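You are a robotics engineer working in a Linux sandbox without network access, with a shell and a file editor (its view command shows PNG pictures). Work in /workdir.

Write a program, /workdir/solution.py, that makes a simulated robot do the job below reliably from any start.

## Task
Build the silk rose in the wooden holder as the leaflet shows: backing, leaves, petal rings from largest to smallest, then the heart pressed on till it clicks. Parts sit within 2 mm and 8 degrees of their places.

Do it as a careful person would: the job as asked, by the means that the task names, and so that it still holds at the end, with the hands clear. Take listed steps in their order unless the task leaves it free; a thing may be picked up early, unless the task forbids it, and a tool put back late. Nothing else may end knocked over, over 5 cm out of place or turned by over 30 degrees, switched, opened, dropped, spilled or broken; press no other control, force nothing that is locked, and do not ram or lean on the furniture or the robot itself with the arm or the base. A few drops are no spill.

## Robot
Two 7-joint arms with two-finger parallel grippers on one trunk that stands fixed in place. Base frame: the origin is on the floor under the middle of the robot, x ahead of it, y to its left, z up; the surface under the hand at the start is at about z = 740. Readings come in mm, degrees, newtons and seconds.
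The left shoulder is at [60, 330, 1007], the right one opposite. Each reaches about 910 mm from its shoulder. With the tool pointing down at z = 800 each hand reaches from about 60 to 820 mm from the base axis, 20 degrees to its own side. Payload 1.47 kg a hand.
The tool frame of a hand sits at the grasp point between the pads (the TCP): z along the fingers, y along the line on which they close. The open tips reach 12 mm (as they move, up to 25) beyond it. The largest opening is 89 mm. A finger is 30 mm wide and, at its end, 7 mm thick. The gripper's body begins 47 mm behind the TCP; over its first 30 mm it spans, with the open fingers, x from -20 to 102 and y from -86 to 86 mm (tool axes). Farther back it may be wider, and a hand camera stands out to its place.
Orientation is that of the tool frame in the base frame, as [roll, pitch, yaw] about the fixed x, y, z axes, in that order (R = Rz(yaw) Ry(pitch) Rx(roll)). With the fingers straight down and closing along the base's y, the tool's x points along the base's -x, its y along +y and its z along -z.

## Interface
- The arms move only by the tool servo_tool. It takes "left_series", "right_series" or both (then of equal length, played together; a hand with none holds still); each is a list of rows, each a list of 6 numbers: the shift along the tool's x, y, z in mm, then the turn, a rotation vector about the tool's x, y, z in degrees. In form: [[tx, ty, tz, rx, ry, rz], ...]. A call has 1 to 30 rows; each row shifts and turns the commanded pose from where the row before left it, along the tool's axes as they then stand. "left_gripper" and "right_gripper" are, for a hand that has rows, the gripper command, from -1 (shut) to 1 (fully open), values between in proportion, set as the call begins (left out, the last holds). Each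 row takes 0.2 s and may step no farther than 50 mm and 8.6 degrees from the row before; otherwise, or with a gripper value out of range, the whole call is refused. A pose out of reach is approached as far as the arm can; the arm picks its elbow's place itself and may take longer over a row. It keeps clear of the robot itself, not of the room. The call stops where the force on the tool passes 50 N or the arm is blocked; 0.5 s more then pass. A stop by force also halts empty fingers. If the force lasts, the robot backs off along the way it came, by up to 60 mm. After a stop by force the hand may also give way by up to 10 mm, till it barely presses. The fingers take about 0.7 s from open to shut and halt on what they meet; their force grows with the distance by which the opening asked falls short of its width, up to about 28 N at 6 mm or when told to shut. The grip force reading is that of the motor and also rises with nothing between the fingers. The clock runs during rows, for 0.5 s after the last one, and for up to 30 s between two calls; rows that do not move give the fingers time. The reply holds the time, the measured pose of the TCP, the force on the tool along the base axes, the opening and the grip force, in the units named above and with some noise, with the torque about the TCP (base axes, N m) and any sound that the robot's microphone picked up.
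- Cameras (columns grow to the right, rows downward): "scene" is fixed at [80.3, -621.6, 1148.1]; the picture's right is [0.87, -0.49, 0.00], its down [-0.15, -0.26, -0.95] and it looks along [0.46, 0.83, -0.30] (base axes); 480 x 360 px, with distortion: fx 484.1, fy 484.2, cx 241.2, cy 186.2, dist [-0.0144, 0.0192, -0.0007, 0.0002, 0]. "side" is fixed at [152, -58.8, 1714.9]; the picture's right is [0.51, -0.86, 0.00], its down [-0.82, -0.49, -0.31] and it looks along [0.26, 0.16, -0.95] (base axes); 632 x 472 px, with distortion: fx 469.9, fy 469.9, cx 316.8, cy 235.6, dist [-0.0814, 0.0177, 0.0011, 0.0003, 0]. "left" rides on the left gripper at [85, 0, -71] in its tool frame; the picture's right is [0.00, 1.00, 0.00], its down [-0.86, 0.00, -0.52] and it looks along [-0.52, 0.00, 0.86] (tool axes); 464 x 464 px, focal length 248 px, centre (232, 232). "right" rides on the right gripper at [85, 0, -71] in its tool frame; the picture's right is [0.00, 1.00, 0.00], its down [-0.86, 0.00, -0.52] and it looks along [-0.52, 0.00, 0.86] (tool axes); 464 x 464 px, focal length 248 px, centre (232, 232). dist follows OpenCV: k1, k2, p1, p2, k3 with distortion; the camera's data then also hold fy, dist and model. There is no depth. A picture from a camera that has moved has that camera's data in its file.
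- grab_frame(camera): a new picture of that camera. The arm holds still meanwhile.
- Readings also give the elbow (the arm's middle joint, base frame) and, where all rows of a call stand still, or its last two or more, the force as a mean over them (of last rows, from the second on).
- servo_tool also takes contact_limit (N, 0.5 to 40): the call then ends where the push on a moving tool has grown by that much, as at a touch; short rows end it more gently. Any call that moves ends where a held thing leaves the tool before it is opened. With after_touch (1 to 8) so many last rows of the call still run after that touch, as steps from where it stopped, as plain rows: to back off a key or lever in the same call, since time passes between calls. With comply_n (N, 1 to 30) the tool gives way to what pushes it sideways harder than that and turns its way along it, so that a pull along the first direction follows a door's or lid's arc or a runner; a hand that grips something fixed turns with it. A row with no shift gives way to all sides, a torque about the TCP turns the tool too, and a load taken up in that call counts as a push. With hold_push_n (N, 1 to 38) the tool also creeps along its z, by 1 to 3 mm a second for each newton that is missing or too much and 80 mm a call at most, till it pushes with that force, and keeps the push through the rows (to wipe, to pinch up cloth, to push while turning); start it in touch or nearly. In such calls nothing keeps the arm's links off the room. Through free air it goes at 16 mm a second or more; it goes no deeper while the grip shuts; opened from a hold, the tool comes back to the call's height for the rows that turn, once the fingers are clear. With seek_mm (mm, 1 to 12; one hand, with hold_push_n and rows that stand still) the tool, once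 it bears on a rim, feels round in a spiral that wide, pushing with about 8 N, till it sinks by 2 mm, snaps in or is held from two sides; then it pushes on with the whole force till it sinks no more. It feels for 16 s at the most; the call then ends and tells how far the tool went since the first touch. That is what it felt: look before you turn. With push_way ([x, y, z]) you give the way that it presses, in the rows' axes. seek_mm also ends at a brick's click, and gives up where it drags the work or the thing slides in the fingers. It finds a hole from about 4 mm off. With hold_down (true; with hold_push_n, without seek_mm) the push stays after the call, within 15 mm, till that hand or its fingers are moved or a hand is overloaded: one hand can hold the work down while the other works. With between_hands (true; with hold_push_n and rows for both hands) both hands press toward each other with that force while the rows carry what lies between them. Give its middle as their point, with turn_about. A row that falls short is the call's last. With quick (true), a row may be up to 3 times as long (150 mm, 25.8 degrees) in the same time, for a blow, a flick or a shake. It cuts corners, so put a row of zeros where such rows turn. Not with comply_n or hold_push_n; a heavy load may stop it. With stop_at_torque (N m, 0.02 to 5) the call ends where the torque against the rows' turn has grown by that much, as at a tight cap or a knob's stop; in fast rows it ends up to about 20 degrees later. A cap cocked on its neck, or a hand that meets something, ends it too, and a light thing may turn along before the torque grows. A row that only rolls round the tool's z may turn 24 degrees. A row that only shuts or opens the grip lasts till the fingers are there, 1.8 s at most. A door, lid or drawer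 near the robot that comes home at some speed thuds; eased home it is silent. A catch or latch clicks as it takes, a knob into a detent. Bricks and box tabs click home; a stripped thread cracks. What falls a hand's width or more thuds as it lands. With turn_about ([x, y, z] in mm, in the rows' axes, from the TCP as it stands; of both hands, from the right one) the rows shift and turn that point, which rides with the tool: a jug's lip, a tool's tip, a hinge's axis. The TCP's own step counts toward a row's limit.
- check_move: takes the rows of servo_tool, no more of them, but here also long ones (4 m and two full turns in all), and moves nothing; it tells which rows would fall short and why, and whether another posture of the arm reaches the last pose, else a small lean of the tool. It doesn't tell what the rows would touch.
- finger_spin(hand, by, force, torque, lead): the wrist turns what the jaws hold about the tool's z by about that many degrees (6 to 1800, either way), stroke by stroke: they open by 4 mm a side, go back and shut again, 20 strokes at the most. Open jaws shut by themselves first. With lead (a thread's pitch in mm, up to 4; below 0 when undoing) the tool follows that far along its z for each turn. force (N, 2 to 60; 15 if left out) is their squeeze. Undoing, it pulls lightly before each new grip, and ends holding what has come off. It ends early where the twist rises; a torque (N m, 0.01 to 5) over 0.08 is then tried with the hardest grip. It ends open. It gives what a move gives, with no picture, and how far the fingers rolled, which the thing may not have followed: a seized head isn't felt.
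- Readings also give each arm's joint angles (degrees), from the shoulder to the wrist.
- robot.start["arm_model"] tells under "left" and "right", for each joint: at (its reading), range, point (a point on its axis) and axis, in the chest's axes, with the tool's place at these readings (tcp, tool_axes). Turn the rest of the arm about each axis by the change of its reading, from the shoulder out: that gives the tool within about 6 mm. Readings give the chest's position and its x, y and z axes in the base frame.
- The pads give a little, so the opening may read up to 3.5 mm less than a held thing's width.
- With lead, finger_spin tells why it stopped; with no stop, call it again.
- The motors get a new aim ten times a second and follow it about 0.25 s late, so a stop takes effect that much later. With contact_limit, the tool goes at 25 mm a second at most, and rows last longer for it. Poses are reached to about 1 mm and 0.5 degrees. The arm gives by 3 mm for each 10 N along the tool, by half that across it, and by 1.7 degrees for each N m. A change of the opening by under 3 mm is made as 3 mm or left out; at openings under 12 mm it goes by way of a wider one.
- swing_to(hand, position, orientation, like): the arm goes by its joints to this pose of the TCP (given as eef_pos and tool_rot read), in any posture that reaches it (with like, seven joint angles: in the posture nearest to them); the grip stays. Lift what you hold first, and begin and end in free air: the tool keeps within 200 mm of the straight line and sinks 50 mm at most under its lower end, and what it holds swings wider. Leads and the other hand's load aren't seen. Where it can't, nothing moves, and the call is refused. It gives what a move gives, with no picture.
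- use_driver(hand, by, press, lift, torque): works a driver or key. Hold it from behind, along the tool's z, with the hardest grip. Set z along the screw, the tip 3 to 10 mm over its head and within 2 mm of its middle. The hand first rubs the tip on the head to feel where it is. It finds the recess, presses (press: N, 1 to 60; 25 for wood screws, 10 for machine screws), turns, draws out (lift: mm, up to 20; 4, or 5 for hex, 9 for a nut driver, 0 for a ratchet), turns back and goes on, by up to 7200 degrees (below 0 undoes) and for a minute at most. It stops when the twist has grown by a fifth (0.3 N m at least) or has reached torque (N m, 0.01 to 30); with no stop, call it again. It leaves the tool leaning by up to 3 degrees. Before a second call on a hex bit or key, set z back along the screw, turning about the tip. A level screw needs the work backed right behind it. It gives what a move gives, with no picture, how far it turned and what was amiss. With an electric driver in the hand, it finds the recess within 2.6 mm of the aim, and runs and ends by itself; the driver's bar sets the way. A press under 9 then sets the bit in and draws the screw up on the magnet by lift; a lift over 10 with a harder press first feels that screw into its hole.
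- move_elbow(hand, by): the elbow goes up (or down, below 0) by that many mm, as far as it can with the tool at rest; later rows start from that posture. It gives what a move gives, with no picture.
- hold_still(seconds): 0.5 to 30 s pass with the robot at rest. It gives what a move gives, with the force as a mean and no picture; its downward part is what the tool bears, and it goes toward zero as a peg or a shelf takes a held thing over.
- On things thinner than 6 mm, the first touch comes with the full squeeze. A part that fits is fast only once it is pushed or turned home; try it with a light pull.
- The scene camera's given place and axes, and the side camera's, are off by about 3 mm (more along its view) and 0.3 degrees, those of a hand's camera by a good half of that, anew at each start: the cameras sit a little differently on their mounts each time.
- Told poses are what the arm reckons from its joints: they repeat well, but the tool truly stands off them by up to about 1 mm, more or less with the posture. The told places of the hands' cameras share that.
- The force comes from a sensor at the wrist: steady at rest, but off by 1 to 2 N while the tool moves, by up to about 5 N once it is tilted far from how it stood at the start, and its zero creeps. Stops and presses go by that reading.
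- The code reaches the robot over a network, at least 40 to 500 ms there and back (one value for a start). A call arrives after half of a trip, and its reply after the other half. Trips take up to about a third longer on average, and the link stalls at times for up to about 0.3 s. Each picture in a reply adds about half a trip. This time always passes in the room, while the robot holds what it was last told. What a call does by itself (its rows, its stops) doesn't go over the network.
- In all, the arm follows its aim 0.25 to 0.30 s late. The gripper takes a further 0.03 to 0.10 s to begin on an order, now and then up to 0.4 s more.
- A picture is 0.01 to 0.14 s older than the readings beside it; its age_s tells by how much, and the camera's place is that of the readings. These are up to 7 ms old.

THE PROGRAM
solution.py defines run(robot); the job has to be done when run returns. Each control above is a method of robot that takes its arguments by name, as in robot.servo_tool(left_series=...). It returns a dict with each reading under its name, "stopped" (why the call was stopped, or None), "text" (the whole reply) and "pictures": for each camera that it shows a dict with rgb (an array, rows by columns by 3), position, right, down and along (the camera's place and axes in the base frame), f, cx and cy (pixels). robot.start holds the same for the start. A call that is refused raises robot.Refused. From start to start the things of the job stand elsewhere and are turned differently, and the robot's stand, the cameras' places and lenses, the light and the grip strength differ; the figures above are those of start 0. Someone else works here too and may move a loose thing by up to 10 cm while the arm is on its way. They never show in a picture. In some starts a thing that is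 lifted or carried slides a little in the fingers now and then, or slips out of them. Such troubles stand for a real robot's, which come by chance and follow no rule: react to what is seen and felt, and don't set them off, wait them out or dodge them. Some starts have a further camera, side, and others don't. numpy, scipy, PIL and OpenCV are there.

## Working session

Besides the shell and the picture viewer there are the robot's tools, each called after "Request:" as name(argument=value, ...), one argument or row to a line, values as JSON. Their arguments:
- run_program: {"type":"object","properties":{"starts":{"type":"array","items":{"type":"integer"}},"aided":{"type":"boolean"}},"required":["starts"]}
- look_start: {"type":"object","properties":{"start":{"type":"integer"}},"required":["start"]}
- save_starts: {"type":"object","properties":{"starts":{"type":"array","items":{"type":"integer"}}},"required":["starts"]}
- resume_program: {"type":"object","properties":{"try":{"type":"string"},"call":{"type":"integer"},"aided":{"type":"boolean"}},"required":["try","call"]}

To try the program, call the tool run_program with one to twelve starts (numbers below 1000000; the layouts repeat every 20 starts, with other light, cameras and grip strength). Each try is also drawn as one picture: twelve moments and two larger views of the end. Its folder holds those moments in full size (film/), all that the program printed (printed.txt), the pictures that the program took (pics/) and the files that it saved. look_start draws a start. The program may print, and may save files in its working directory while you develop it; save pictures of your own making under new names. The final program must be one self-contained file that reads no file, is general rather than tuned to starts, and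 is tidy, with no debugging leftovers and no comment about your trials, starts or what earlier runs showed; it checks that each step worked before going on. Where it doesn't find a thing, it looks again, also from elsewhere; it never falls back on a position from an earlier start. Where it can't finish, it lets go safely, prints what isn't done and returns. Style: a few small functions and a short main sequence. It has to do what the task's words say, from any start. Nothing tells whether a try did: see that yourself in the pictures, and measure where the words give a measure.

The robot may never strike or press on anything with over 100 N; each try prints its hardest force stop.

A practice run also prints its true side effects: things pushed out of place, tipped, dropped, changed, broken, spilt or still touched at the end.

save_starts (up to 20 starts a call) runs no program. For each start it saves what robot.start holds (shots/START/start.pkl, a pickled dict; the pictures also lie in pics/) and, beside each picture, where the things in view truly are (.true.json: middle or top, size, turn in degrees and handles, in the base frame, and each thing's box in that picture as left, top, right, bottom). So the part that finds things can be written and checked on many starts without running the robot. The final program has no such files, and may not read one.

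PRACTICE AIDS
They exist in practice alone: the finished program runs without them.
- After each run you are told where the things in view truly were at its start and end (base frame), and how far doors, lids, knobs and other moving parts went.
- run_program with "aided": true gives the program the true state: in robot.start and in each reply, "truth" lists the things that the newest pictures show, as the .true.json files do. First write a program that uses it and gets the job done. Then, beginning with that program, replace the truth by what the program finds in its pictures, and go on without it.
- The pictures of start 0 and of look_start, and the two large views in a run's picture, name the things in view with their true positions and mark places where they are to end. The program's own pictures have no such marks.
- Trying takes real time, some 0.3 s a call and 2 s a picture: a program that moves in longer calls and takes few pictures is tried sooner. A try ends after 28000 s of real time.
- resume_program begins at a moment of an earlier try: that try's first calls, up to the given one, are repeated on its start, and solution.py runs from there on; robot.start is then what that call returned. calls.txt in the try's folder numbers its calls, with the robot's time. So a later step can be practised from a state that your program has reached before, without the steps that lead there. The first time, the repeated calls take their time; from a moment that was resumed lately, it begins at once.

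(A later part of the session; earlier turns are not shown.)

Request:
run_program(
  starts=[4,8,10,11,12,13,14,15],
  aided=true,
)

```text
start 4: the program ran to its end; ended at 536 s after 315 calls; force stops 0; side effects: none; picture: runs/013_start4/film.png
truly, at the start (base frame, mm): brooch backing middle [372.0, -132.0, 760.0], turned -155.0 degrees; leaf collar middle [343.0, 189.0, 747.0], turned 154.0 degrees; largest petal ring middle [554.0, -301.0, 750.0], turned -102.0 degrees; large petal ring middle [284.0, 23.0, 752.0], turned -160.0 degrees; medium petal ring middle [362.0, -219.0, 753.0], turned 102.0 degrees; smallish petal ring middle [467.0, 313.0, 754.0], turned -162.0 degrees; small petal ring middle [405.0, -326.0, 754.0], turned -142.0 degrees; smallest petal ring middle [305.0, -325.0, 753.0], turned 109.0 degrees; rose heart middle [435.0, -175.0, 750.0], turned -137.0 degrees; leaflet middle [641.0, 0.0, 873.0], turned -90.0 degrees; large yellow ribbon reel middle [662.0, -450.0, 753.0], turned -70.0 degrees
truly, at the end (base frame, mm): brooch backing middle [417.0, 0.0, 785.0], turned -178.0 degrees; leaf collar middle [424.0, 13.0, 780.0], turned 151.0 degrees; largest petal ring middle [417.0, 0.0, 785.0], turned -164.0 degrees; large petal ring middle [416.0, 0.0, 791.0], turned -164.0 degrees; medium petal ring middle [417.0, -1.0, 795.0], turned 127.0 degrees; smallish petal ring middle [417.0, -1.0, 799.0], turned -178.0 degrees; small petal ring middle [417.0, 0.0, 802.0], turned -178.0 degrees; smallest petal ring middle [417.0, 0.0, 805.0], turned 152.0 degrees; rose heart middle [417.0, 0.0, 812.0], turned 64.0 degrees; brown stock box middle [662.0, 450.0, 769.0], turned -91.0 degrees; large yellow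 ribbon reel middle [662.0, -450.0, 753.0], turned -70.0 degrees

start 8: the program ran to its end; ended at 709 s after 421 calls; force stops 0; side effects: none; picture: runs/013_start8/film.png
truly, at the start (base frame, mm): brooch backing middle [357.0, 239.0, 760.0], turned -90.0 degrees; leaf collar middle [395.0, 76.0, 747.0], turned 120.0 degrees; largest petal ring middle [488.0, -235.0, 750.0], turned 41.0 degrees; large petal ring middle [523.0, 319.0, 752.0], turned -104.0 degrees; medium petal ring middle [436.0, -117.0, 753.0], turned -103.0 degrees; smallish petal ring middle [619.0, 425.0, 754.0], turned -104.0 degrees; small petal ring middle [568.0, 125.0, 754.0], turned -5.0 degrees; smallest petal ring middle [362.0, -88.0, 753.0], turned 68.0 degrees; rose heart middle [512.0, 220.0, 750.0], turned 44.0 degrees; leaflet middle [720.0, 137.0, 873.0], turned -87.0 degrees
truly, at the end (base frame, mm): brooch backing middle [517.0, 100.0, 785.0], turned -89.0 degrees; leaf collar middle [524.0, 87.0, 780.0], turned 31.0 degrees; largest petal ring middle [517.0, 99.0, 785.0], turned 54.0 degrees; large petal ring middle [516.0, 100.0, 791.0], turned -91.0 degrees; medium petal ring middle [516.0, 100.0, 795.0], turned -18.0 degrees; smallish petal ring middle [517.0, 100.0, 799.0], turned -92.0 degrees; small petal ring middle [516.0, 100.0, 802.0], turned 2.0 degrees; smallest petal ring middle [517.0, 100.0, 805.0], turned 32.0 degrees; rose heart middle [517.0, 100.0, 812.0], turned -101.0 degrees; brown stock box middle [762.0, 550.0, 769.0], turned -91.0 degrees; large yellow ribbon reel middle [762.0, -350.0, 753.0], turned -70.0 degrees

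start 10: the program ran to its end; ended at 796 s after 376 calls; force stops 0; side effects: none; picture: runs/013_start10/film.png
truly, at the start (base frame, mm): brooch backing middle [275.0, 276.0, 760.0], turned 20.0 degrees; leaf collar middle [381.0, 157.0, 747.0], turned -93.0 degrees; largest petal ring middle [388.0, -289.0, 750.0], turned -5.0 degrees; large petal ring middle [332.0, -27.0, 752.0], turned 146.0 degrees; medium petal ring middle [305.0, -165.0, 753.0], turned -50.0 degrees; smallish petal ring middle [522.0, 253.0, 754.0], turned 138.0 degrees; small petal ring middle [467.0, -127.0, 754.0], turned -72.0 degrees; smallest petal ring middle [464.0, -201.0, 753.0], turned 15.0 degrees; rose heart middle [454.0, -11.0, 750.0], turned -167.0 degrees; leaflet middle [649.0, -60.0, 873.0], turned -90.0 degrees
truly, at the end (base frame, mm): brooch backing middle [418.0, -50.0, 785.0], turned 15.0 degrees; leaf collar middle [403.0, -51.0, 780.0], turned -88.0 degrees; largest petal ring middle [417.0, -51.0, 785.0], turned -17.0 degrees; large petal ring middle [418.0, -50.0, 791.0], turned 129.0 degrees; medium petal ring middle [418.0, -50.0, 795.0], turned -26.0 degrees; smallish petal ring middle [418.0, -51.0, 799.0], turned 82.0 degrees; small petal ring middle [417.0, -50.0, 802.0], turned -98.0 degrees; smallest petal ring middle [418.0, -50.0, 805.0], turned 29.0 degrees; rose heart middle [418.0, -50.0, 812.0], turned 135.0 degrees; brown stock box middle [662.0, 400.0, 769.0], turned -91.0 degrees; large yellow ribbon reel middle [662.0, -500.0, 753.0], turned -70.0 degrees

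start 11: the program ran to its end; ended at 635 s after 271 calls; force stops 0; side effects: none; picture: runs/013_start11/film.png
truly, at the start (base frame, mm): brooch backing middle [479.0, -98.0, 760.0], turned 151.0 degrees; leaf collar middle [414.0, 379.0, 747.0], turned -124.0 degrees; largest petal ring middle [518.0, -208.0, 750.0], turned 140.0 degrees; large petal ring middle [396.0, 28.0, 752.0], turned -95.0 degrees; medium petal ring middle [386.0, -210.0, 753.0], turned -70.0 degrees; smallish petal ring middle [367.0, 122.0, 754.0], turned -49.0 degrees; small petal ring middle [365.0, 226.0, 754.0], turned 0.0 degrees; smallest petal ring middle [555.0, 169.0, 753.0], turned -67.0 degrees; rose heart middle [566.0, 103.0, 750.0], turned -123.0 degrees; large yellow ribbon reel middle [762.0, -350.0, 753.0], turned -70.0 degrees; leaflet middle [713.0, 197.0, 873.0], turned -93.0 degrees
truly, at the end (base frame, mm): brooch backing middle [444.0, -65.0, 749.0], turned -76.0 degrees; leaf collar middle [414.0, 379.0, 747.0], turned -124.0 degrees; largest petal ring middle [518.0, -208.0, 750.0], turned 140.0 degrees; large petal ring middle [396.0, 28.0, 752.0], turned -95.0 degrees; medium petal ring middle [386.0, -210.0, 753.0], turned -70.0 degrees; smallish petal ring middle [367.0, 122.0, 754.0], turned -49.0 degrees; small petal ring middle [365.0, 226.0, 754.0], turned 0.0 degrees; smallest petal ring middle [517.0, 210.0, 753.0], turned -67.0 degrees; rose heart middle [518.0, -11.0, 750.0], turned -46.0 degrees; brown stock box middle [762.0, 550.0, 769.0], turned -91.0 degrees; large yellow ribbon reel middle [762.0, -350.0, 753.0], turned -70.0 degrees
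mount: the right hand did not arrive: stopped in row 8 (right hand): the held thing left the tool; the commanded pose is now the measured one
mount: there is no room to put the backing down
mount: there is no room to put the backing down
mount: there is no room to put the backing down
mount: there is no room to put the backing down
mount: there is no room to put the backing down
mount: there is no room to put the backing down
mount: there is no room to put the backing down
Not done: backing, leaf collar, largest petal ring, large petal ring, medium petal ring, smallish petal ring, small petal ring, smallest petal ring, heart

start 12: the program ran to its end; ended at 526 s after 337 calls; force stops 0; side effects: none; picture: runs/013_start12/film.png
truly, at the start (base frame, mm): brooch backing middle [489.0, -83.0, 760.0], turned -118.0 degrees; leaf collar middle [372.0, 175.0, 747.0], turned 159.0 degrees; largest petal ring middle [534.0, -340.0, 750.0], turned 128.0 degrees; large petal ring middle [340.0, -34.0, 752.0], turned -117.0 degrees; medium petal ring middle [365.0, -256.0, 753.0], turned 44.0 degrees; smallish petal ring middle [524.0, 265.0, 754.0], turned -41.0 degrees; small petal ring middle [482.0, -170.0, 754.0], turned 150.0 degrees; smallest petal ring middle [238.0, -209.0, 753.0], turned -71.0 degrees; rose heart middle [312.0, -336.0, 750.0], turned -104.0 degrees; leaflet middle [640.0, -29.0, 873.0], turned -87.0 degrees; large yellow ribbon reel middle [662.0, -500.0, 753.0], turned -70.0 degrees
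truly, at the end (base frame, mm): brooch backing middle [417.0, -50.0, 785.0], turned -120.0 degrees; leaf collar middle [424.0, -38.0, 780.0], turned 149.0 degrees; largest petal ring middle [417.0, -51.0, 785.0], turned 123.0 degrees; large petal ring middle [416.0, -51.0, 791.0], turned -91.0 degrees; medium petal ring middle [416.0, -51.0, 795.0], turned 56.0 degrees; smallish petal ring middle [416.0, -50.0, 799.0], turned 4.0 degrees; small petal ring middle [417.0, -51.0, 802.0], turned 92.0 degrees; smallest petal ring middle [416.0, -51.0, 805.0], turned -90.0 degrees; rose heart middle [417.0, -50.0, 812.0], turned 43.0 degrees; brown stock box middle [662.0, 400.0, 769.0], turned -91.0 degrees; large yellow ribbon reel middle [662.0, -500.0, 753.0], turned -70.0 degrees
mount: the small petal ring has moved

start 13: the program ran to its end; ended at 451 s after 293 calls; force stops 0; side effects: none; picture: runs/013_start13/film.png
truly, at the start (base frame, mm): brooch backing middle [500.0, -192.0, 760.0], turned 82.0 degrees; leaf collar middle [463.0, 64.0, 747.0], turned 128.0 degrees; largest petal ring middle [468.0, -338.0, 750.0], turned 116.0 degrees; large petal ring middle [429.0, 225.0, 752.0], turned -118.0 degrees; medium petal ring middle [347.0, -336.0, 753.0], turned 139.0 degrees; smallish petal ring middle [529.0, 213.0, 754.0], turned 28.0 degrees; small petal ring middle [418.0, -128.0, 754.0], turned 15.0 degrees; smallest petal ring middle [349.0, -18.0, 753.0], turned -70.0 degrees; rose heart middle [438.0, -209.0, 750.0], turned -31.0 degrees; leaflet middle [740.0, -62.0, 873.0], turned -93.0 degrees
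truly, at the end (base frame, mm): brooch backing middle [517.0, -50.0, 785.0], turned 84.0 degrees; leaf collar middle [525.0, -63.0, 780.0], turned 31.0 degrees; largest petal ring middle [518.0, -50.0, 785.0], turned 123.0 degrees; large petal ring middle [517.0, -50.0, 791.0], turned -162.0 degrees; medium petal ring middle [517.0, -51.0, 795.0], turned 127.0 degrees; smallish petal ring middle [517.0, -50.0, 799.0], turned 2.0 degrees; small petal ring middle [517.0, -51.0, 802.0], turned 2.0 degrees; smallest petal ring middle [517.0, -51.0, 805.0], turned -90.0 degrees; rose heart middle [517.0, -50.0, 812.0], turned 101.0 degrees; brown stock box middle [762.0, 400.0, 769.0], turned -91.0 degrees; large yellow ribbon reel middle [762.0, -500.0, 753.0], turned -70.0 degrees

start 14: the program ran to its end; ended at 731 s after 433 calls; force stops 0; side effects: none; picture: runs/013_start14/film.png
truly, at the start (base frame, mm): brooch backing middle [316.0, -49.0, 760.0], turned 146.0 degrees; leaf collar middle [311.0, 251.0, 747.0], turned 108.0 degrees; largest petal ring middle [435.0, -163.0, 750.0], turned -85.0 degrees; large petal ring middle [474.0, 198.0, 752.0], turned 13.0 degrees; medium petal ring middle [432.0, -22.0, 753.0], turned 22.0 degrees; smallish petal ring middle [360.0, 81.0, 754.0], turned -140.0 degrees; small petal ring middle [279.0, 92.0, 754.0], turned 3.0 degrees; smallest petal ring middle [514.0, -259.0, 753.0], turned 43.0 degrees; rose heart middle [304.0, 11.0, 750.0], turned -88.0 degrees; leaflet middle [639.0, 77.0, 873.0], turned -92.0 degrees; large yellow ribbon reel middle [662.0, -400.0, 753.0], turned -70.0 degrees; brown stock box middle [662.0, 500.0, 769.0], turned -91.0 degrees
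truly, at the end (base frame, mm): brooch backing middle [417.0, 50.0, 785.0], turned 105.0 degrees; leaf collar middle [424.0, 38.0, 780.0], turned 31.0 degrees; largest petal ring middle [415.0, 51.0, 785.0], turned -91.0 degrees; large petal ring middle [416.0, 50.0, 791.0], turned -18.0 degrees; medium petal ring middle [416.0, 50.0, 795.0], turned 53.0 degrees; smallish petal ring middle [417.0, 50.0, 799.0], turned -178.0 degrees; small petal ring middle [417.0, 50.0, 802.0], turned 88.0 degrees; smallest petal ring middle [417.0, 51.0, 805.0], turned 30.0 degrees; rose heart middle [417.0, 50.0, 812.0], turned 64.0 degrees; brown stock box middle [662.0, 500.0, 769.0], turned -91.0 degrees; large yellow ribbon reel middle [662.0, -400.0, 753.0], turned -70.0 degrees
mount: the right hand did not arrive: stopped in row 7 (right hand): the held thing left the tool; the commanded pose is now the measured one
mount: the right hand did not arrive: stopped in row 7 (right hand): the held thing left the tool; the commanded pose is now the measured one

start 15: the program ran to its end; ended at 649 s after 333 calls; force stops 0; side effects: none; picture: runs/013_start15/film.png
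truly, at the start (base frame, mm): brooch backing middle [578.0, -22.0, 760.0], turned -96.0 degrees; leaf collar middle [430.0, 320.0, 747.0], turned -92.0 degrees; largest petal ring middle [565.0, -242.0, 750.0], turned -1.0 degrees; large petal ring middle [450.0, 54.0, 752.0], turned -114.0 degrees; medium petal ring middle [444.0, -94.0, 753.0], turned -108.0 degrees; smallish petal ring middle [343.0, 84.0, 754.0], turned 79.0 degrees; small petal ring middle [384.0, -209.0, 754.0], turned 54.0 degrees; smallest petal ring middle [578.0, -163.0, 753.0], turned -157.0 degrees; rose heart middle [404.0, -361.0, 750.0], turned 26.0 degrees; leaflet middle [735.0, -12.0, 873.0], turned -93.0 degrees; large yellow ribbon reel middle [762.0, -450.0, 753.0], turned -70.0 degrees
truly, at the end (base frame, mm): brooch backing middle [517.0, 0.0, 785.0], turned -97.0 degrees; leaf collar middle [502.0, -1.0, 780.0], turned -87.0 degrees; largest petal ring middle [516.0, -1.0, 785.0], turned -17.0 degrees; large petal ring middle [517.0, -1.0, 791.0], turned -90.0 degrees; medium petal ring middle [518.0, 0.0, 795.0], turned -90.0 degrees; smallish petal ring middle [517.0, -1.0, 799.0], turned 90.0 degrees; small petal ring middle [518.0, -1.0, 802.0], turned 90.0 degrees; smallest petal ring middle [517.0, 0.0, 805.0], turned 151.0 degrees; rose heart middle [517.0, 0.0, 812.0], turned -121.0 degrees; brown stock box middle [762.0, 450.0, 769.0], turned -91.0 degrees
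free_hands: the right hand did not arrive: out of reach
```

```bash
cd /workdir && cat build.sh && wc -l src/* && cat src/a_shapes.py src/b_vision.py
```

```text
#!/bin/bash
cd /workdir
if [ "$1" = final ]; then cat src/[a-e]_*.py | grep -v '# DEV$' > solution.py; else cat src/[a-e]_*.py src/z_dev.py $1 > solution.py; fi
python3 -c "import ast;ast.parse(open('solution.py').read())"; wc -l solution.py; date
  155 src/a_shapes.py
  257 src/b_vision.py
  111 src/c_hand.py
  161 src/d_bench.py
  317 src/e_steps.py
   25 src/z_dev.py
 1026 total
"""Builds the silk rose in its wooden holder.

Things are located by fitting the outlines of their known shapes to the hand cameras'
pictures. Poses are 4 x 4 matrices; units are mm, degrees and newtons.
"""
from dataclasses import dataclass
from itertools import chain

import cv2
import numpy as np
from numpy.linalg import inv, norm
from scipy.interpolate import CubicSpline
from scipy.spatial import cKDTree
from scipy.spatial.transform import Rotation

TABLE = 740.0
TRAVEL = TABLE + 135                    # at this height of the TCP a load clears the rose
REACH = 675.0                           # from a shoulder, with the fingers down
WOOD = np.array([160.0, 137.0, 100.0])  # pictures are balanced to give the table this colour
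CAMERA = np.array([85.0, 0.0, -71.0])   # in the tool frame
WIDE = 89.0                             # largest opening
GRAIN = 0.6                             # spacing of a shape's points
RECESS = 25.0                           # floor of the holder's recess, over the table
POST = 39.5                             # tip of the post, over the backing's underside


class Retry(Exception):
    """A step did not work out."""


# ---------------------------------------------------------------- geometry

def shift(x=0.0, y=0.0, z=0.0):
    pose = np.eye(4)
    pose[:3, 3] = x, y, z
    return pose


def turn(x=0.0, y=0.0, z=0.0):
    pose = np.eye(4)
    pose[:3, :3] = Rotation.from_rotvec([x, y, z], degrees=True).as_matrix()
    return pose


def rotvec(pose):
    return Rotation.from_matrix(pose[:3, :3]).as_rotvec(degrees=True)


def apply(pose, points):
    return np.asarray(points) @ pose[:3, :3].T + pose[:3, 3]


def placed(pose, position):
    """The same orientation at another position."""
    return shift(*(position - pose[:3, 3])) @ pose


def tilt(pose):
    return np.degrees(np.arccos(np.clip(pose[2, 2], -1, 1)))


def bearing(vector):
    return np.degrees(np.arctan2(vector[1], vector[0]))


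def pointing(heading, lean=0.0):
    """Fingers down and camera facing the heading; lean tips the fingers toward the heading."""
    return turn(z=heading) @ turn(y=180 - lean)


# ---------------------------------------------------------------- the kit

def span(a, b, length):
    return np.linspace(a, b, int(length / GRAIN) + 2)


def polar(r, angle, z):
    return np.stack(np.broadcast_arrays(r * np.cos(angle), r * np.sin(angle), z), -1)


def lathe(*profile):
    """Points on the surface of revolution through the (radius, height) corners."""
    corners = np.array(profile, float)
    return np.vstack([polar(r, span(0, 2 * np.pi, 2 * np.pi * r), z)
                      for a, b in zip(corners, corners[1:]) for r, z in span(a, b, norm(b - a))])


def round_hub(blade, fold):
    blades = [apply(turn(z=360 * k / fold), blade) for k in range(fold)]
    return np.vstack(blades + [lathe((0, 0), (6.4, 0), (6.4, 2.5))])


def petals(fold, radii, heights, rounding):
    """A cup of petals from its profile; rounding shortens and curls a petal toward its sides."""
    profile = CubicSpline([0, 0.35, 0.6, 0.8, 1], np.c_[[6, *radii], [1.5, *heights]])
    rows = []
    for t in span(0, 1, radii[-1] + heights[-1]):
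        u = span(-1, 1, 8 * profile(t)[0] / fold)
        s = t * (1 - rounding[0] * u ** 2 - rounding[1] * u ** 4)
        r, z = profile(s).T
        rows.append(polar(r * (1 - rounding[2] * u ** 2 * s), u * np.pi / fold, z))
    return round_hub(np.vstack(rows), fold)


def leaves():
    width = CubicSpline([0, 0.15, 0.4, 0.7, 1], [2.0, 9.6, 14.8, 11.8, 0.5])
    height = CubicSpline([0, 0.33, 0.66, 1], [1.5, 10.4, 15.0, 13.5])
    return round_hub([(7 + 57 * t, y, height(t) - 0.44 * abs(y))
                      for t in span(0, 1, 62) for y in span(-width(t), width(t), 2.2 * width(t))], 3)


@dataclass(eq=False)
class Part:
    """A thing's frame lies in the middle of its underside, with x along a petal or leaf."""
    name: str
    colour: str
    points: np.ndarray
    seat: float = 0.0   # height of its place over the floor of the recess
    grip: float = 0.0   # how far over its underside the fingertips end
    fold: int = 1       # number of petals or leaves
    phase: float = 0.0  # their bearing in the leaflet, from the holder's back

    @property
    def radius(self):
        return norm(self.points[:, :2], axis=1).max()

    @property
    def middle(self):
        return np.array([0, 0, self.points[:, 2].max() / 2])


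def ring(name, seat, grip, fold, phase, *shape):
    return Part(name + " petal ring", "red", petals(fold, *shape), seat, grip, fold, phase)


HOLDER = Part("holder", "brown", lathe((35.9, 0), (35.9, 2.7), (23.7, 9), (23.7, 28.8), (0, 28.8)))
BACKING = Part("backing", "red", lathe((0, 0), (15.8, 0), (15.8, 6.6), (0, 6.6)), 0, 20)
LEAVES = Part("leaf collar", "green", leaves(), 8, 1.5, 3, 180)
RINGS = [
    ring("largest", 11, 8, 5, -33, (22.4, 32.7, 38.6, 43.5), (3.2, 10.3, 14.5, 17.9), (0.25, 0.01, 0.05)),
    ring("large", 14, 11, 5, 26, (21.8, 27.6, 29.7, 37.2), (5.1, 10.8, 16.9, 21.1), (0.11, 0.15, -0.10)),
    ring("medium", 17, 14, 5, 11, (21.8, 25.6, 26.8, 31.5), (7.6, 15.0, 19.5, 23.7), (0.02, 0.25, -0.05)),
    ring("smallish", 20, 17, 4, -38, (19.2, 20.9, 22.0, 26.6), (9.7, 15.5, 20.6, 26.0), (0.07, 0.15, -0.07)),
    ring("small", 23, 18, 4, 20, (14.0, 16.9, 18.2, 21.4), (7.4, 14.4, 20.4, 26.8), (0.10, 0.04, 0.03)),
    ring("smallest", 26, 18, 3, 18, (6.7, 12.4, 13.0, 16.0), (1.4, 12.0, 19.5, 25.3), (0.05, 0.13, -0.12)),
]
HEART = Part("heart", "red", lathe((0, 0), (5.9, 0), (6.1, 4.5), (7.7, 9), (8.4, 14), (8.3, 20), (6.9, 29.5),
                                   (0, 29.5)), 31, 20)
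KIT = [BACKING, LEAVES, *RINGS, HEART]
STEM = lathe((2.2, 6.6), (2.2, POST))


def solid(part):
    """All points of a part; the backing's brass post is no part of its red outline."""
    return np.vstack([part.points, STEM]) if part is BACKING else part.points


# ---------------------------------------------------------------- seeing

@dataclass
class View:
    rgb: np.ndarray
    camera: np.ndarray  # pose whose axes are the picture's right, down and along
    f: float
    centre: np.ndarray

    def project(self, points):
        local = apply(inv(self.camera), points)
        return self.centre + self.f * local[..., :2] / np.maximum(local[..., 2:], 1)

    def on_level(self, pixels, z):
        flat = (np.atleast_2d(pixels) - self.centre) / self.f
        rays = np.c_[flat, np.ones(len(flat))] @ self.camera[:3, :3].T
        return self.camera[:3, 3] + rays * (z - self.camera[2, 3]) / np.minimum(rays[:, 2:], -0.05)

    def shows(self, pixels, margin=3):
        return ((pixels > margin) & (pixels < np.array(self.rgb.shape[1::-1]) - 1 - margin)).all(-1)

    def sample(self, pixels):
        return cv2.remap(self.rgb, pixels.astype(np.float32), None, cv2.INTER_LINEAR)


def coloured(rgb, colour):
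    r, g, b = np.moveaxis(rgb, -1, 0)
    red, yellow = (r - g) / (r + g + 10), (g - b) / (g + b + 10)
    return {"red": red > 0.3,
            "green": (red < -0.03) & (yellow > 0.1),
            "brown": (red > 0.06) & (red < 0.27) & (g > 20) & (g < 88) & (yellow < red + 0.03),
            "wood": (red > 0.02) & (red < 0.14) & (yellow > 0.09) & (yellow < 0.25) & (g > 60),
            "grey": (abs(red) < 0.1) & (yellow < 0.08) & (g > 60),
            "black": (np.maximum(r, g) < 45) & (abs(red) < 0.13) & (yellow < 0.13)}[colour]


def outline(view, points):
    """The points on a shape's outline in the picture, and the outline's outward normals there."""
    pixels = view.project(points)
    shown = view.shows(pixels, -10)
    if shown.mean() < 0.3:
        return points[:0], pixels[:0]
    points, pixels = points[shown], pixels[shown] - pixels[shown].min(0) + 8
    cols, rows = np.round(pixels).astype(int).T
    mask = np.zeros((rows.max() + 9, cols.max() + 9), np.uint8)
    mask[rows, cols] = 1
    mask = cv2.morphologyEx(mask, cv2.MORPH_CLOSE, np.ones((3, 3)))
    border = np.vstack(cv2.findContours(mask, cv2.RETR_EXTERNAL, cv2.CHAIN_APPROX_NONE)[0])[:, 0]
    slope = np.stack(np.gradient(cv2.GaussianBlur(mask.astype(float), (0, 0), 1.8))[::-1], -1)
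    normals = -slope[border[:, 1], border[:, 0]]
    normals /= norm(normals, axis=1, keepdims=True) + 1e-9
    outer = np.flatnonzero(cv2.erode(mask, np.ones((3, 3)))[rows, cols] == 0)
    return points[outer[cKDTree(pixels[outer]).query(border + 2.5 * normals)[1]]], normals


def edges(view, part, pose, reach):
    """Looks across the part's outline for its edge in the picture.

    Gives the outline's points that have one, their normals, the edge's distance in pixels,
    and the number of points that should have had one.
    """
    points, normals = outline(view, apply(pose, part.points))
    if not len(points):
        return points, normals, np.zeros(0), 0
    steps = np.arange(-reach - 2.5, reach + 2.6, 0.5)
    pixels = view.project(points)[:, None] + steps[:, None] * normals[:, None]
    strips = view.sample(pixels)
    light = strips[..., 0 if part.colour == "green" else 1]
    rise = (light[:, 7:-3] - light[:, 3:-7]) * coloured(strips[:, :-10], part.colour)
    best = np.argmax(rise / (1 + abs(steps[5:-5]) / reach), axis=1)
    ramp = np.take_along_axis(light, best[:, None] + np.arange(11), 1)
    inside, outside = ramp[:, :2].mean(1, keepdims=True), ramp[:, -2:].mean(1, keepdims=True)
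    gaps = steps[best] - 0.25 + 0.5 * np.clip((outside - ramp) / np.maximum(outside - inside, 1), 0, 1).sum(1)
    shown = view.shows(pixels, 0).all(1)
    found = shown & (rise[np.arange(len(best)), best] > 12) & (outside > 1.3 * inside + 20)[:, 0]
    hidden = coloured(strips[:, -1], "black") | coloured(strips[:, -1], "brown") & (part is not HOLDER)
    return points[found], normals[found], gaps[found], np.sum(found | shown & ~hidden)


def pull(view, points, normals):
    """Pixels that each point moves along its normal for a millimetre along each base axis."""
    return np.stack([((view.project(points + axis) - view.project(points)) * normals).sum(1)
                     for axis in np.eye(3)], 1)


def match(views, part, pose):
    """The share of the part's visible outline that lies on an edge of its colour."""
    seen = [edges(view, part, pose, 2) for view in views]
    return sum(np.exp(-(s[2] / 1.5) ** 2).sum() for s in seen) / (sum(s[3] for s in seen) + 10)


def vacated(view, part, pose):
    """Whether the table shows where the part should be."""
    rgb = view.sample(view.project(apply(pose, part.points[::15]))[None])
    return coloured(rgb, part.colour).mean() < 0.1 + 2 * coloured(rgb, "wood").mean()


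def fit(views, part, pose, freedom, reaches=(10, 8, 6, 4, 3, 2, 2)):
    """Moves the pose till its outline lies on the edges; freedom: likely shift and turn per base axis."""
    stiffness, total = 20 / np.square(freedom), np.zeros(6)
    for reach in reaches:
        pivot = apply(pose, part.middle)
        lhs, rhs = np.diag(stiffness), -stiffness * total
        for view in views:
            points, normals, gaps, _ = edges(view, part, pose, reach)
            slope = pull(view, points, normals)
            slope = np.c_[slope, np.radians(np.cross(points - pivot, slope))]
            weighted = slope.T / (1 + (2 * gaps / reach) ** 2)
            lhs, rhs = lhs + weighted @ slope, rhs + weighted @ gaps
        step = np.linalg.solve(lhs, rhs)
        pose, total = shift(*(pivot + step[:3])) @ turn(*step[3:]) @ shift(*-pivot) @ pose, total + step
    return pose


def patches(view, colour):
    """Middle and breadth of each patch of that colour that has table around it."""
    mask = cv2.morphologyEx(coloured(view.rgb, colour).astype(np.uint8), cv2.MORPH_OPEN, np.ones((3, 3)))
    count, labels = cv2.connectedComponents(cv2.dilate(mask, np.ones((15, 15) if colour == "green" else (1, 1))))
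    wood = coloured(view.rgb, "wood")
    for label in range(1, count):
        patch = (labels == label) * mask
        if patch.sum() > 60 and wood[cv2.dilate(patch, np.ones((11, 11))) > patch].mean() > 0.2:
            spots = view.on_level(np.argwhere(patch)[:, ::-1], TABLE + 12)
            yield spots.mean(0), 4 * np.sqrt(np.linalg.eigvalsh(np.cov(spots[:, :2].T))[0])


def resting(part, spot, orientation):
    """The pose in which the part, turned that way, touches the table with its middle over the spot."""
    x, y = spot[:2] - apply(orientation, part.middle)[:2]
    return shift(x, y, TABLE - apply(orientation, part.points)[:, 2].min()) @ orientation


def ways_to_lie(part, fallen):
    """Orientations to try: those in which the part is laid out, or those that it may have after a fall."""
    spins = [turn(z=z / part.fold) for z in range(0, 360, 90 if part.fold > 1 else 360)]
    tipped = [turn(z=z) @ turn(y={HEART: 90, BACKING: 112}.get(part, 70)) @ spin
              for z in range(0, 360, 45) for spin in spins[::2]]
    if part is HEART:
        return [turn(y=180)] if fallen else spins + tipped
    if not fallen:
        return spins
    return spins + (tipped if part.radius < 30 else []) + [turn(y=180) @ spin for spin in spins if part is not BACKING]


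def best_pose(views, part, spot, fallen):
    """The score and the pose of the part on the table near the spot; a fall counts as less likely."""
    views = [view for view in views if view.shows(view.project(spot), -20)]
    freedom = (30, 30, 2, 10, 10, 60) if fallen else (30, 30, 1, 1, 1, 60)
    poses = [fit(views, part, resting(part, spot, way), freedom) for way in ways_to_lie(part, fallen)]
    pose = fit(views, part, max(poses, key=lambda pose: match(views, part, pose)), freedom, (6, 4, 3, 2, 2))
    return match(views, part, pose) - 0.1 * fallen, pose


def occupied(spot, found):
    return any(norm((spot - apply(pose, part.middle))[:2]) < 20 for part, pose in found.items())


def assign(guesses, least):
    """Gives each part its best guess that no better guess stands in the way of."""
    found = {}
    for part, score, pose in sorted(guesses, key=lambda guess: -guess[1]):
        if score > least and part not in found and not occupied(apply(pose, part.middle), found):
            found[part] = pose
            SCORES[part] = score  # DEV
    return found


def identify(views, parts, hints=()):
    """The poses of those of the parts that the views show on the table; a hint is one more patch to try."""
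    seen = [*hints] + [(colour, *patch) for colour in {part.colour for part in parts}
                       for view in views for patch in patches(view, colour)]
    guesses = []
    for fallen in (False, True):
        sure = assign(guesses, 0.7)
        for part in parts:
            tried, narrowest = [], part.radius * (0.4 if fallen else 1.3)
            for colour, spot, breadth in seen * (part not in sure and not (fallen and part is HOLDER)):
                likely = colour == part.colour and narrowest < breadth < 2.4 * part.radius + 8
                if likely and not occupied(spot, sure) and all(norm(spot - other) > 10 for other in tried):
                    tried.append(spot)
                    guesses.append((part, *best_pose(views, part, spot, fallen)))
                    LOG("guess", fallen, part.name, round(guesses[-1][1], 2), PS(guesses[-1][2]), level=2)  # DEV
    return assign(guesses, 0.5)


def seen_as(views, grid, *colours):
    """For a grid of points, the number of views that show one of the colours there."""
    return sum(coloured(view.sample(view.project(grid)), colour) * 1 for view in views for colour in colours)


def table_grid(frame, xs, ys):
    return apply(frame, np.stack(np.meshgrid(xs, ys, 0.0, indexing="ij"), -1)[:, :, 0])


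def square_to_tabs(views, holder):
    """The holder's pose with y along its two metal tabs."""
    poses = [shift(*holder[:2, 3], TABLE) @ turn(z=angle) for angle in np.arange(-90, 90, 0.5)]
    tabs = [table_grid(pose @ shift(z=1.5), np.arange(-10, 11), np.r_[-53:-37, 38:54]) for pose in poses]
    return poses[np.argmax([np.sum(seen_as(views, grid, "grey") - seen_as(views, grid, "wood")) for grid in tabs])]


def find_leaflet(views, holder):
    """Points on the leaflet, which leans back by 30 degrees from its lower edge behind the holder."""
    grid = table_grid(holder, np.arange(70, 230, 2), np.arange(-450, 450, 2))
    paper = cv2.morphologyEx((seen_as(views, grid, "grey") > 0).astype(np.uint8), cv2.MORPH_OPEN, np.ones((3, 3)))
    count, labels, stats, _ = cv2.connectedComponentsWithStats(paper)
    if count < 2:
        return np.zeros((0, 3))
    sheet = labels == 1 + np.argmax(stats[1:, cv2.CC_STAT_AREA])
    columns = np.flatnonzero(sheet.any(0))
    edge = grid[sheet.argmax(0)[columns], columns]
    line = [0, np.median(edge[:, 0])]
    for slack in (20, 10, 6):
        inliers = edge[abs(edge[:, 0] - np.polyval(line, edge[:, 1])) < slack]
        line = np.polyfit(inliers[:, 1], inliers[:, 0], 1)
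    ys = np.linspace(inliers[:, 1].min(), inliers[:, 1].max(), 40)
    return np.array([(np.polyval(line, y) + 0.5 * up, y, TABLE + 0.87 * up) for up in range(0, 310, 10) for y in ys])


def table_spots(views, holder):
    """Places beside and in front of the holder that lie well inside the table top."""
    grid = table_grid(holder, np.arange(-300, 130, 5), np.arange(-450, 450, 5))
    top = (seen_as(views, grid, "wood", "red", "green") > 0) | (norm(grid - holder[:3, 3], axis=-1) < 70)
    top = cv2.morphologyEx(top.astype(np.uint8), cv2.MORPH_CLOSE, np.ones((3, 3)))
    inside = cv2.erode(top, np.ones((31, 31)), borderValue=0)
    return grid[::4, ::4][inside[::4, ::4] > 0]


def find_post(view, tip):
    """The brass post, seen from above near where its tip should be."""
    pixels = np.round(view.project(tip)) + np.stack(np.meshgrid(range(-13, 14), range(-13, 14)), -1)
    r, g, b = np.moveaxis(view.sample(pixels), -1, 0)
    brass = np.clip((g - b - 5) / 10, 0, 1) * (r > g)
    LOG("  post area %.0f" % brass.sum())  # DEV
    if brass.sum() < 12:
        raise Retry("the post is not to be seen")
    return view.on_level(np.average(pixels, axis=(0, 1), weights=brass), tip[2] - 4)[0]


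def find_rim(view, part, seat):
    """How far the topmost part is turned from its seat, going by its rim as seen from above."""
    def shade(points, outward):
        rgb = view.sample(view.project(points + outward * (points - seat[:3, 3]) * (1, 1, 0) / part.radius) + nudges)
        return rgb[..., 0] if part in RINGS[1:] else 4.0 * coloured(rgb, part.colour)

    rim = apply(inv(seat), outline(view, apply(seat, part.points))[0])
    nudges = np.stack(np.meshgrid(range(-3, 4), range(-3, 4)), -1).reshape(-1, 1, 2)
    contrasts = {}
    for angle in range(-180 // part.fold, 180 // part.fold) if part.fold > 1 else [0]:
        inside, outside = (shade(apply(seat @ turn(z=angle), rim), outward) for outward in (-1, 1))
        contrasts[angle] = np.clip((inside - outside) / (inside + outside + 10), -0.3, 0.3).mean(1).max()
    LOG("  rim %.3f" % max(contrasts.values()), max(contrasts, key=contrasts.get)); SCORES["rim"] = max(contrasts.values())  # DEV
    if max(contrasts.values()) < 0.045:
        raise Retry(f"the {part.name} is not seen in its place")
    return max(contrasts, key=contrasts.get)
```

```bash
cd /workdir && cat src/c_hand.py src/d_bench.py
```

```text
# ---------------------------------------------------------------- the hands

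def fingertips(opening):
    """How far the fingertips reach beyond the TCP; they swing on links of 55 mm."""
    return np.sqrt(55 ** 2 - (opening / 2 - 9) ** 2) - 30


class Hand:
    def __init__(self, robot, side):
        self.robot, self.side, self.sign = robot, side, 1 if side == "left" else -1
        self.shoulder = np.array([60, 330 * self.sign])
        self.gain, self.mount = 1.0, np.zeros(3)  # corrections to the camera's colours and place
        self.load, self.heard_click = None, False
        self.read(robot.start)
        view = self.view(robot.start)
        below = [[(*self.pose[:2, 3] + (x, y), TABLE) for x in range(-40, 40, 4)] for y in range(-120, 120, 4)]
        self.gain = WOOD / np.median(view.sample(view.project(below)), axis=(0, 1))
        self.first_view = self.view(robot.start)

    def read(self, reply):
        self.pose = shift(*reply[self.side + "_eef_pos"])
        self.pose[:3, :3] = Rotation.from_euler("xyz", reply[self.side + "_tool_rot"], degrees=True).as_matrix()
        self.opening, self.joints = reply[self.side + "_opening"], reply[self.side + "_joint angles"]
        self.heard_click |= any(sound in str(reply.get("heard")) for sound in ("snap", "click"))
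        self.reply = reply  # DEV
        return reply.get("stopped")

    def view(self, reply):
        picture = reply["pictures"][self.side]
        camera = shift(*picture["position"] + self.pose[:3, :3] @ self.mount)
        camera[:3, :3] = np.c_[picture["right"], picture["down"], picture["along"]]
        return View((picture["rgb"] * self.gain).astype(np.float32), camera, picture["f"],
                    np.array([picture["cx"], picture["cy"]]) - 0.5)

    def look(self):
        return self.view(self.robot.grab_frame(camera=self.side))

    def distance(self, position):
        return norm(position[:2] - self.shoulder)

    def heading(self, pose):
        """Where the camera faces, counted without a jump over the range that the wrist can turn."""
        return self.sign * ((self.sign * (bearing(pose[:, 1]) - 90) + 50) % 360 - 50)

    def between(self, start, goal, step):
        swing = self.heading(goal) - self.heading(start)
        rest, way = rotvec(inv(turn(z=swing) @ start) @ goal), (goal - start)[:3, 3]
        count = int(max(norm(way) / step, (abs(swing) + norm(rest)) / 8)) + 1
        return [placed(turn(z=swing * t) @ start @ turn(*rest * t), start[:3, 3] + way * t)
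                for t in np.arange(1, count + 1) / count]

    def servo(self, rows, opening=None, **options):
        """Plays the rows; gives why they were stopped, or None."""
        if opening is not None:
            options[self.side + "_gripper"] = min(2 * float(opening) / WIDE - 1, 1)
        for first in range(0, len(rows), 30):
            series = np.array(rows[first:first + 30], float).tolist()
            stopped = self.read(self.robot.servo_tool(**{self.side + "_series": series}, **options))
            if stopped:
                return stopped
        return None

    def move(self, *goals, step=35, **options):
        """Goes straight from pose to pose; gives why it was stopped, or None."""
        poses = [self.pose]
        for goal in goals:
            poses += self.between(poses[-1], goal, step)
        return self.servo([[*d[:3, 3], *rotvec(d)] for d in inv(poses[:-1]) @ poses[1:]], **options)

    def go(self, *goals, **options):
        """A move that has to arrive."""
        stopped = self.move(*goals, **options)
        error = inv(self.pose) @ goals[-1]
        if stopped or norm(error[:3, 3]) > 6 or norm(rotvec(error)) > 4:
            LOG("short", error[:3, 3], rotvec(error), goals[-1][:3, 3], self.heading(goals[-1]), self.joints)  # DEV
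            raise Retry(f"the {self.side} hand did not arrive: {stopped or 'out of reach'}")

    def settle(self, goal, within=0.4):
        """Goes to the pose and trims what the arm is off by sideways."""
        self.go(goal)
        for _ in range(8):
            error = inv(self.pose) @ goal
            if norm((goal - self.pose)[:2, 3]) < within and norm(rotvec(error)) < 0.7:
                break
            self.servo([0.7 * np.r_[error[:3, 3], rotvec(error)]])

    def grip(self, opening):
        self.servo(np.zeros((4, 6)), opening)

    def unwind(self):
        """A wrist that starts at the far end of its range turns its camera outward the long way round."""
        if self.joints[6] > 90:
            self.servo([[0, 0, 0, 0, 0, 18 * self.sign]] * 15)

    def raise_elbow(self):
        """The elbow sags as the wrist turns to and fro, which costs reach."""
        for _ in range(3):
            if abs(self.joints[2]) > 45:
                self.read(self.robot.move_elbow(hand=self.side, by=150))
                LOG("elbow", self.side, self.joints, level=2)  # DEV

    def reaches(self, tool):
        wrist, heading = apply(tool, (0, 0, -247)), self.sign * self.heading(tool)
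        outward = self.sign * bearing(wrist[:2] - self.shoulder)
        nearest = 190 if tilt(tool) > 160 else 300
        return 30 + max(outward, 0) <= heading <= 250 and nearest < self.distance(wrist) < 690 and wrist[0] > 190

    def holds(self):
        return self.load is not None and abs(self.opening - self.load.width) < min(8, self.load.width / 2)


@dataclass
class Grip:
    tool: np.ndarray
    width: float
    room: float = 0.0  # between the gripper and the nearest other thing

    @property
    def opening(self):
        return min(self.width + 12, WIDE)


@dataclass
class Load:
    part: Part
    pose: np.ndarray  # in the tool frame
    width: float


def room(grip, obstacles):
    """The distance from the open gripper, taken as a few boxes, to the nearest obstacle point."""
    x, y, z = apply(inv(grip.tool), obstacles).T
    points, gap, tip = np.c_[x, abs(y), z], grip.opening / 2, fingertips(grip.width)
    boxes = [((-15, grip.width / 2, tip - 12), (15, gap + 7, tip)),  # fingertips
             ((-16, 0, tip - 38), (16, gap + 14, tip - 12)),         # fingers
             ((-20, 0, -47), (20, max(55, gap + 42), tip - 38)),     # their links
             ((-38, 0, -150), (38, 70, -55)),                        # body
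             ((20, -20, -130), (108, 20, -52)),                      # camera
             ((-55, -55, -310), (55, 55, -150))]                     # wrist
    return min(np.maximum(low - points, points - high).max(1).min() for low, high in np.array(boxes))


def grip_at(part, pose, orientation, tips):
    """The grip with the fingertips at that place, centred on what lies between the pads."""
    tool = placed(orientation, tips)
    x, y, z = apply(inv(tool) @ pose, solid(part)).T
    between = y[(abs(x) < 15) & (z < 0)]
    width = min(np.ptp(between) + 1, WIDE)
    return Grip(tool @ shift(y=(between.min() + between.max()) / 2, z=-fingertips(width)), width)


def grips_from_above(part, pose):
    if tilt(pose) > 30:
        middle = shift(*apply(pose, part.middle)[:2])
        tools = [middle @ pointing(bearing(pose[:, 2]) + angle) for angle in range(0, 360, 90 if part is HEART else 180)]
        return [grip_at(part, pose, tool, apply(tool, (aside, 0, -TABLE - height)))
                for height in (3, 7) for aside in (0, -8, 8) for tool in tools]
    if part is LEAVES:
        frames = [pose @ turn(z=120 * k) for k in range(3)]
        return [grip_at(part, pose, pointing(bearing(leaf[:, 0])), apply(leaf, (32, 0, part.grip))) for leaf in frames]
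    first, step = {1: (0, 30), 3: (30, 60), 4: (45, 90), 5: (18, 36)}[part.fold]  # a pad across two petals
    return [grip_at(part, pose, pointing(bearing(pose[:, 0]) + angle), apply(pose, (0, 0, part.grip)))
            for angle in range(first, 360, step)]


def grips_to_right(part, pose):
    """Slanting grips on a lying part that keep the pads off the table before and after a quarter turn."""
    waist, grips = apply(pose, (0, 0, 0 if part is BACKING else min(part.grip, 17.5))), []
    for tool in (pointing(bearing(pose[:, 2]), -55), pointing(bearing(pose[:, 2]) + 180, 35)):
        edge = tool[:3, 0] * np.sign(tool[2, 0])
        grips.append(grip_at(part, pose, tool, waist + edge * max(0, 15 - (waist[2] - TABLE - 2) / edge[2])))
    return grips


# ---------------------------------------------------------------- the bench

class Bench:
    """What is known of the table, and the moves across it."""

    def __init__(self, robot):
        self.robot, self.hands = robot, [Hand(robot, "left"), Hand(robot, "right")]
        self.holder = shift(*np.mean([hand.pose[:2, 3] for hand in self.hands], axis=0), TABLE)  # till it is seen
        self.loose, self.built = {}, []
        self.leaflet, self.spots = np.zeros((0, 3)), np.zeros((0, 3))

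    @property
    def centre(self):
        return self.holder[:2, 3]

    def seat(self, part):
        return self.holder @ shift(z=RECESS + part.seat) @ turn(z=part.phase)

    def rose(self, parts):
        return np.vstack([apply(self.holder, HOLDER.points)] + [apply(self.seat(p), solid(p)) for p in parts])[::15]

    def obstacles(self, but, built=None):
        others = [apply(pose, solid(part))[::15] for part, pose in self.loose.items() if part is not but]
        return np.vstack([self.leaflet, self.rose(built or self.built), *others])

    def route(self, hand, goal, level=TRAVEL):
        """Up to that level, across in front of the leaflet, and to the goal."""
        def aloft(pose, front=np.inf):
            return placed(pose, (min(pose[0, 3], front), pose[1, 3], max(pose[2, 3], level)))

        front = self.leaflet[:, 0].min(initial=np.inf) - 60
        return aloft(hand.pose), aloft(hand.pose, front), aloft(goal, front), aloft(goal), goal

    def park(self, hand):
        goal = shift(400, self.centre[1] + 430 * hand.sign, TABLE + 200) @ pointing(90 * hand.sign)
        if norm((goal - hand.pose)[:3, 3]) > 20:
            hand.go(*self.route(hand, goal))
            hand.raise_elbow()

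    def travel(self, hand, goal, level=TRAVEL, **options):
        self.park(self.hands[hand is self.hands[0]])
        hand.go(*self.route(hand, goal, level), **options)
        hand.raise_elbow()

    def carry(self, hand, goal):
        """Takes the load to the goal no higher than it has to, so that it can't fall far."""
        def clear(level):
            route = self.route(hand, goal, level)
            poses = [pose for leg in zip(route[:3], route[1:]) for pose in hand.between(*leg, 10)]
            swept = np.vstack([apply(pose @ hand.load.pose, solid(hand.load.part)[::40]) for pose in poses])
            return (swept[:, 2].min() > TABLE + 12 and cKDTree(obstacles).query(swept, distance_upper_bound=20)[0].min() > 15
                    and all(room(Grip(pose, hand.opening), obstacles) > 15 for pose in poses))

        obstacles = self.obstacles(hand.load.part)
        LOG("  level", next(filter(clear, np.arange(TABLE + 40, TRAVEL, 15)), TRAVEL) - TABLE, level=2)  # DEV
        self.travel(hand, goal, next(filter(clear, np.arange(TABLE + 40, TRAVEL, 15)), TRAVEL), step=25)

    def overviews(self):
        """Gives a growing list of views of the whole table."""
        views = []
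        for ahead, height in ((-20, 340), (110, 400), (-120, 400)):
            for hand in self.hands:
                for aside in (80, 350):
                    eye = shift(self.centre[0] + ahead, self.centre[1] + aside * hand.sign, TABLE + height)
                    self.travel(hand, eye @ pointing(90 * hand.sign, -20) @ shift(*-CAMERA), opening=WIDE)
                    views.append(hand.look())
            yield views

    def survey(self):
        """Finds the loose parts, the leaflet and the table's edge; looks from more places if a part is missing."""
        wanted = [part for part in KIT if part not in self.built]
        for views in self.overviews():
            self.loose = identify(views, wanted)
            self.leaflet, self.spots = find_leaflet(views, self.holder), table_spots(views, self.holder)
            LOG("survey", [(p.name[:8], at[:2, 3], round(tilt(at)), round(SCORES[p], 2).item()) for p, at in self.loose.items()], level=2)  # DEV
            LOG("survey", "missing", [p.name for p in wanted if p not in self.loose], "low %.2f" % min([SCORES[p] for p in self.loose], default=0), "leaflet", self.leaflet[[0, 39]].ravel() if len(self.leaflet) else None, len(self.spots))  # DEV
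            if len(self.loose) == len(wanted):
                return

    def free_spots(self, part, near):
        """Places on the table with room round them, the handiest first."""
        gaps = cKDTree(self.obstacles(part, KIT)[:, :2]).query(self.spots[:, :2])[0] - part.radius
        return self.spots[np.argsort(norm(self.spots[:, :2] - near[:2], axis=1) + 30 * np.maximum(45 - gaps, 0))]

    def hand_for(self, part):
        """The nearer hand, minding that it should reach the holder too."""
        if part not in self.loose:
            raise Retry(f"the {part.name} was not found")
        return min(self.hands, key=lambda hand: hand.distance(self.loose[part][:3, 3])
                   + 400 * (hand.distance(self.holder[:3, 3]) > REACH))

    def ranked(self, hand, part, grips, built=None):
        """The grips that the hand reaches, the roomiest and handiest first."""
        obstacles = self.obstacles(part, built)
        grips = [Grip(g.tool, g.width, room(g, obstacles)) for g in grips if hand.reaches(g.tool)]
        return sorted(grips, key=lambda g: abs(abs(hand.heading(g.tool)) - 110) / 50 + g.width / 4 - min(g.room, 12))
```

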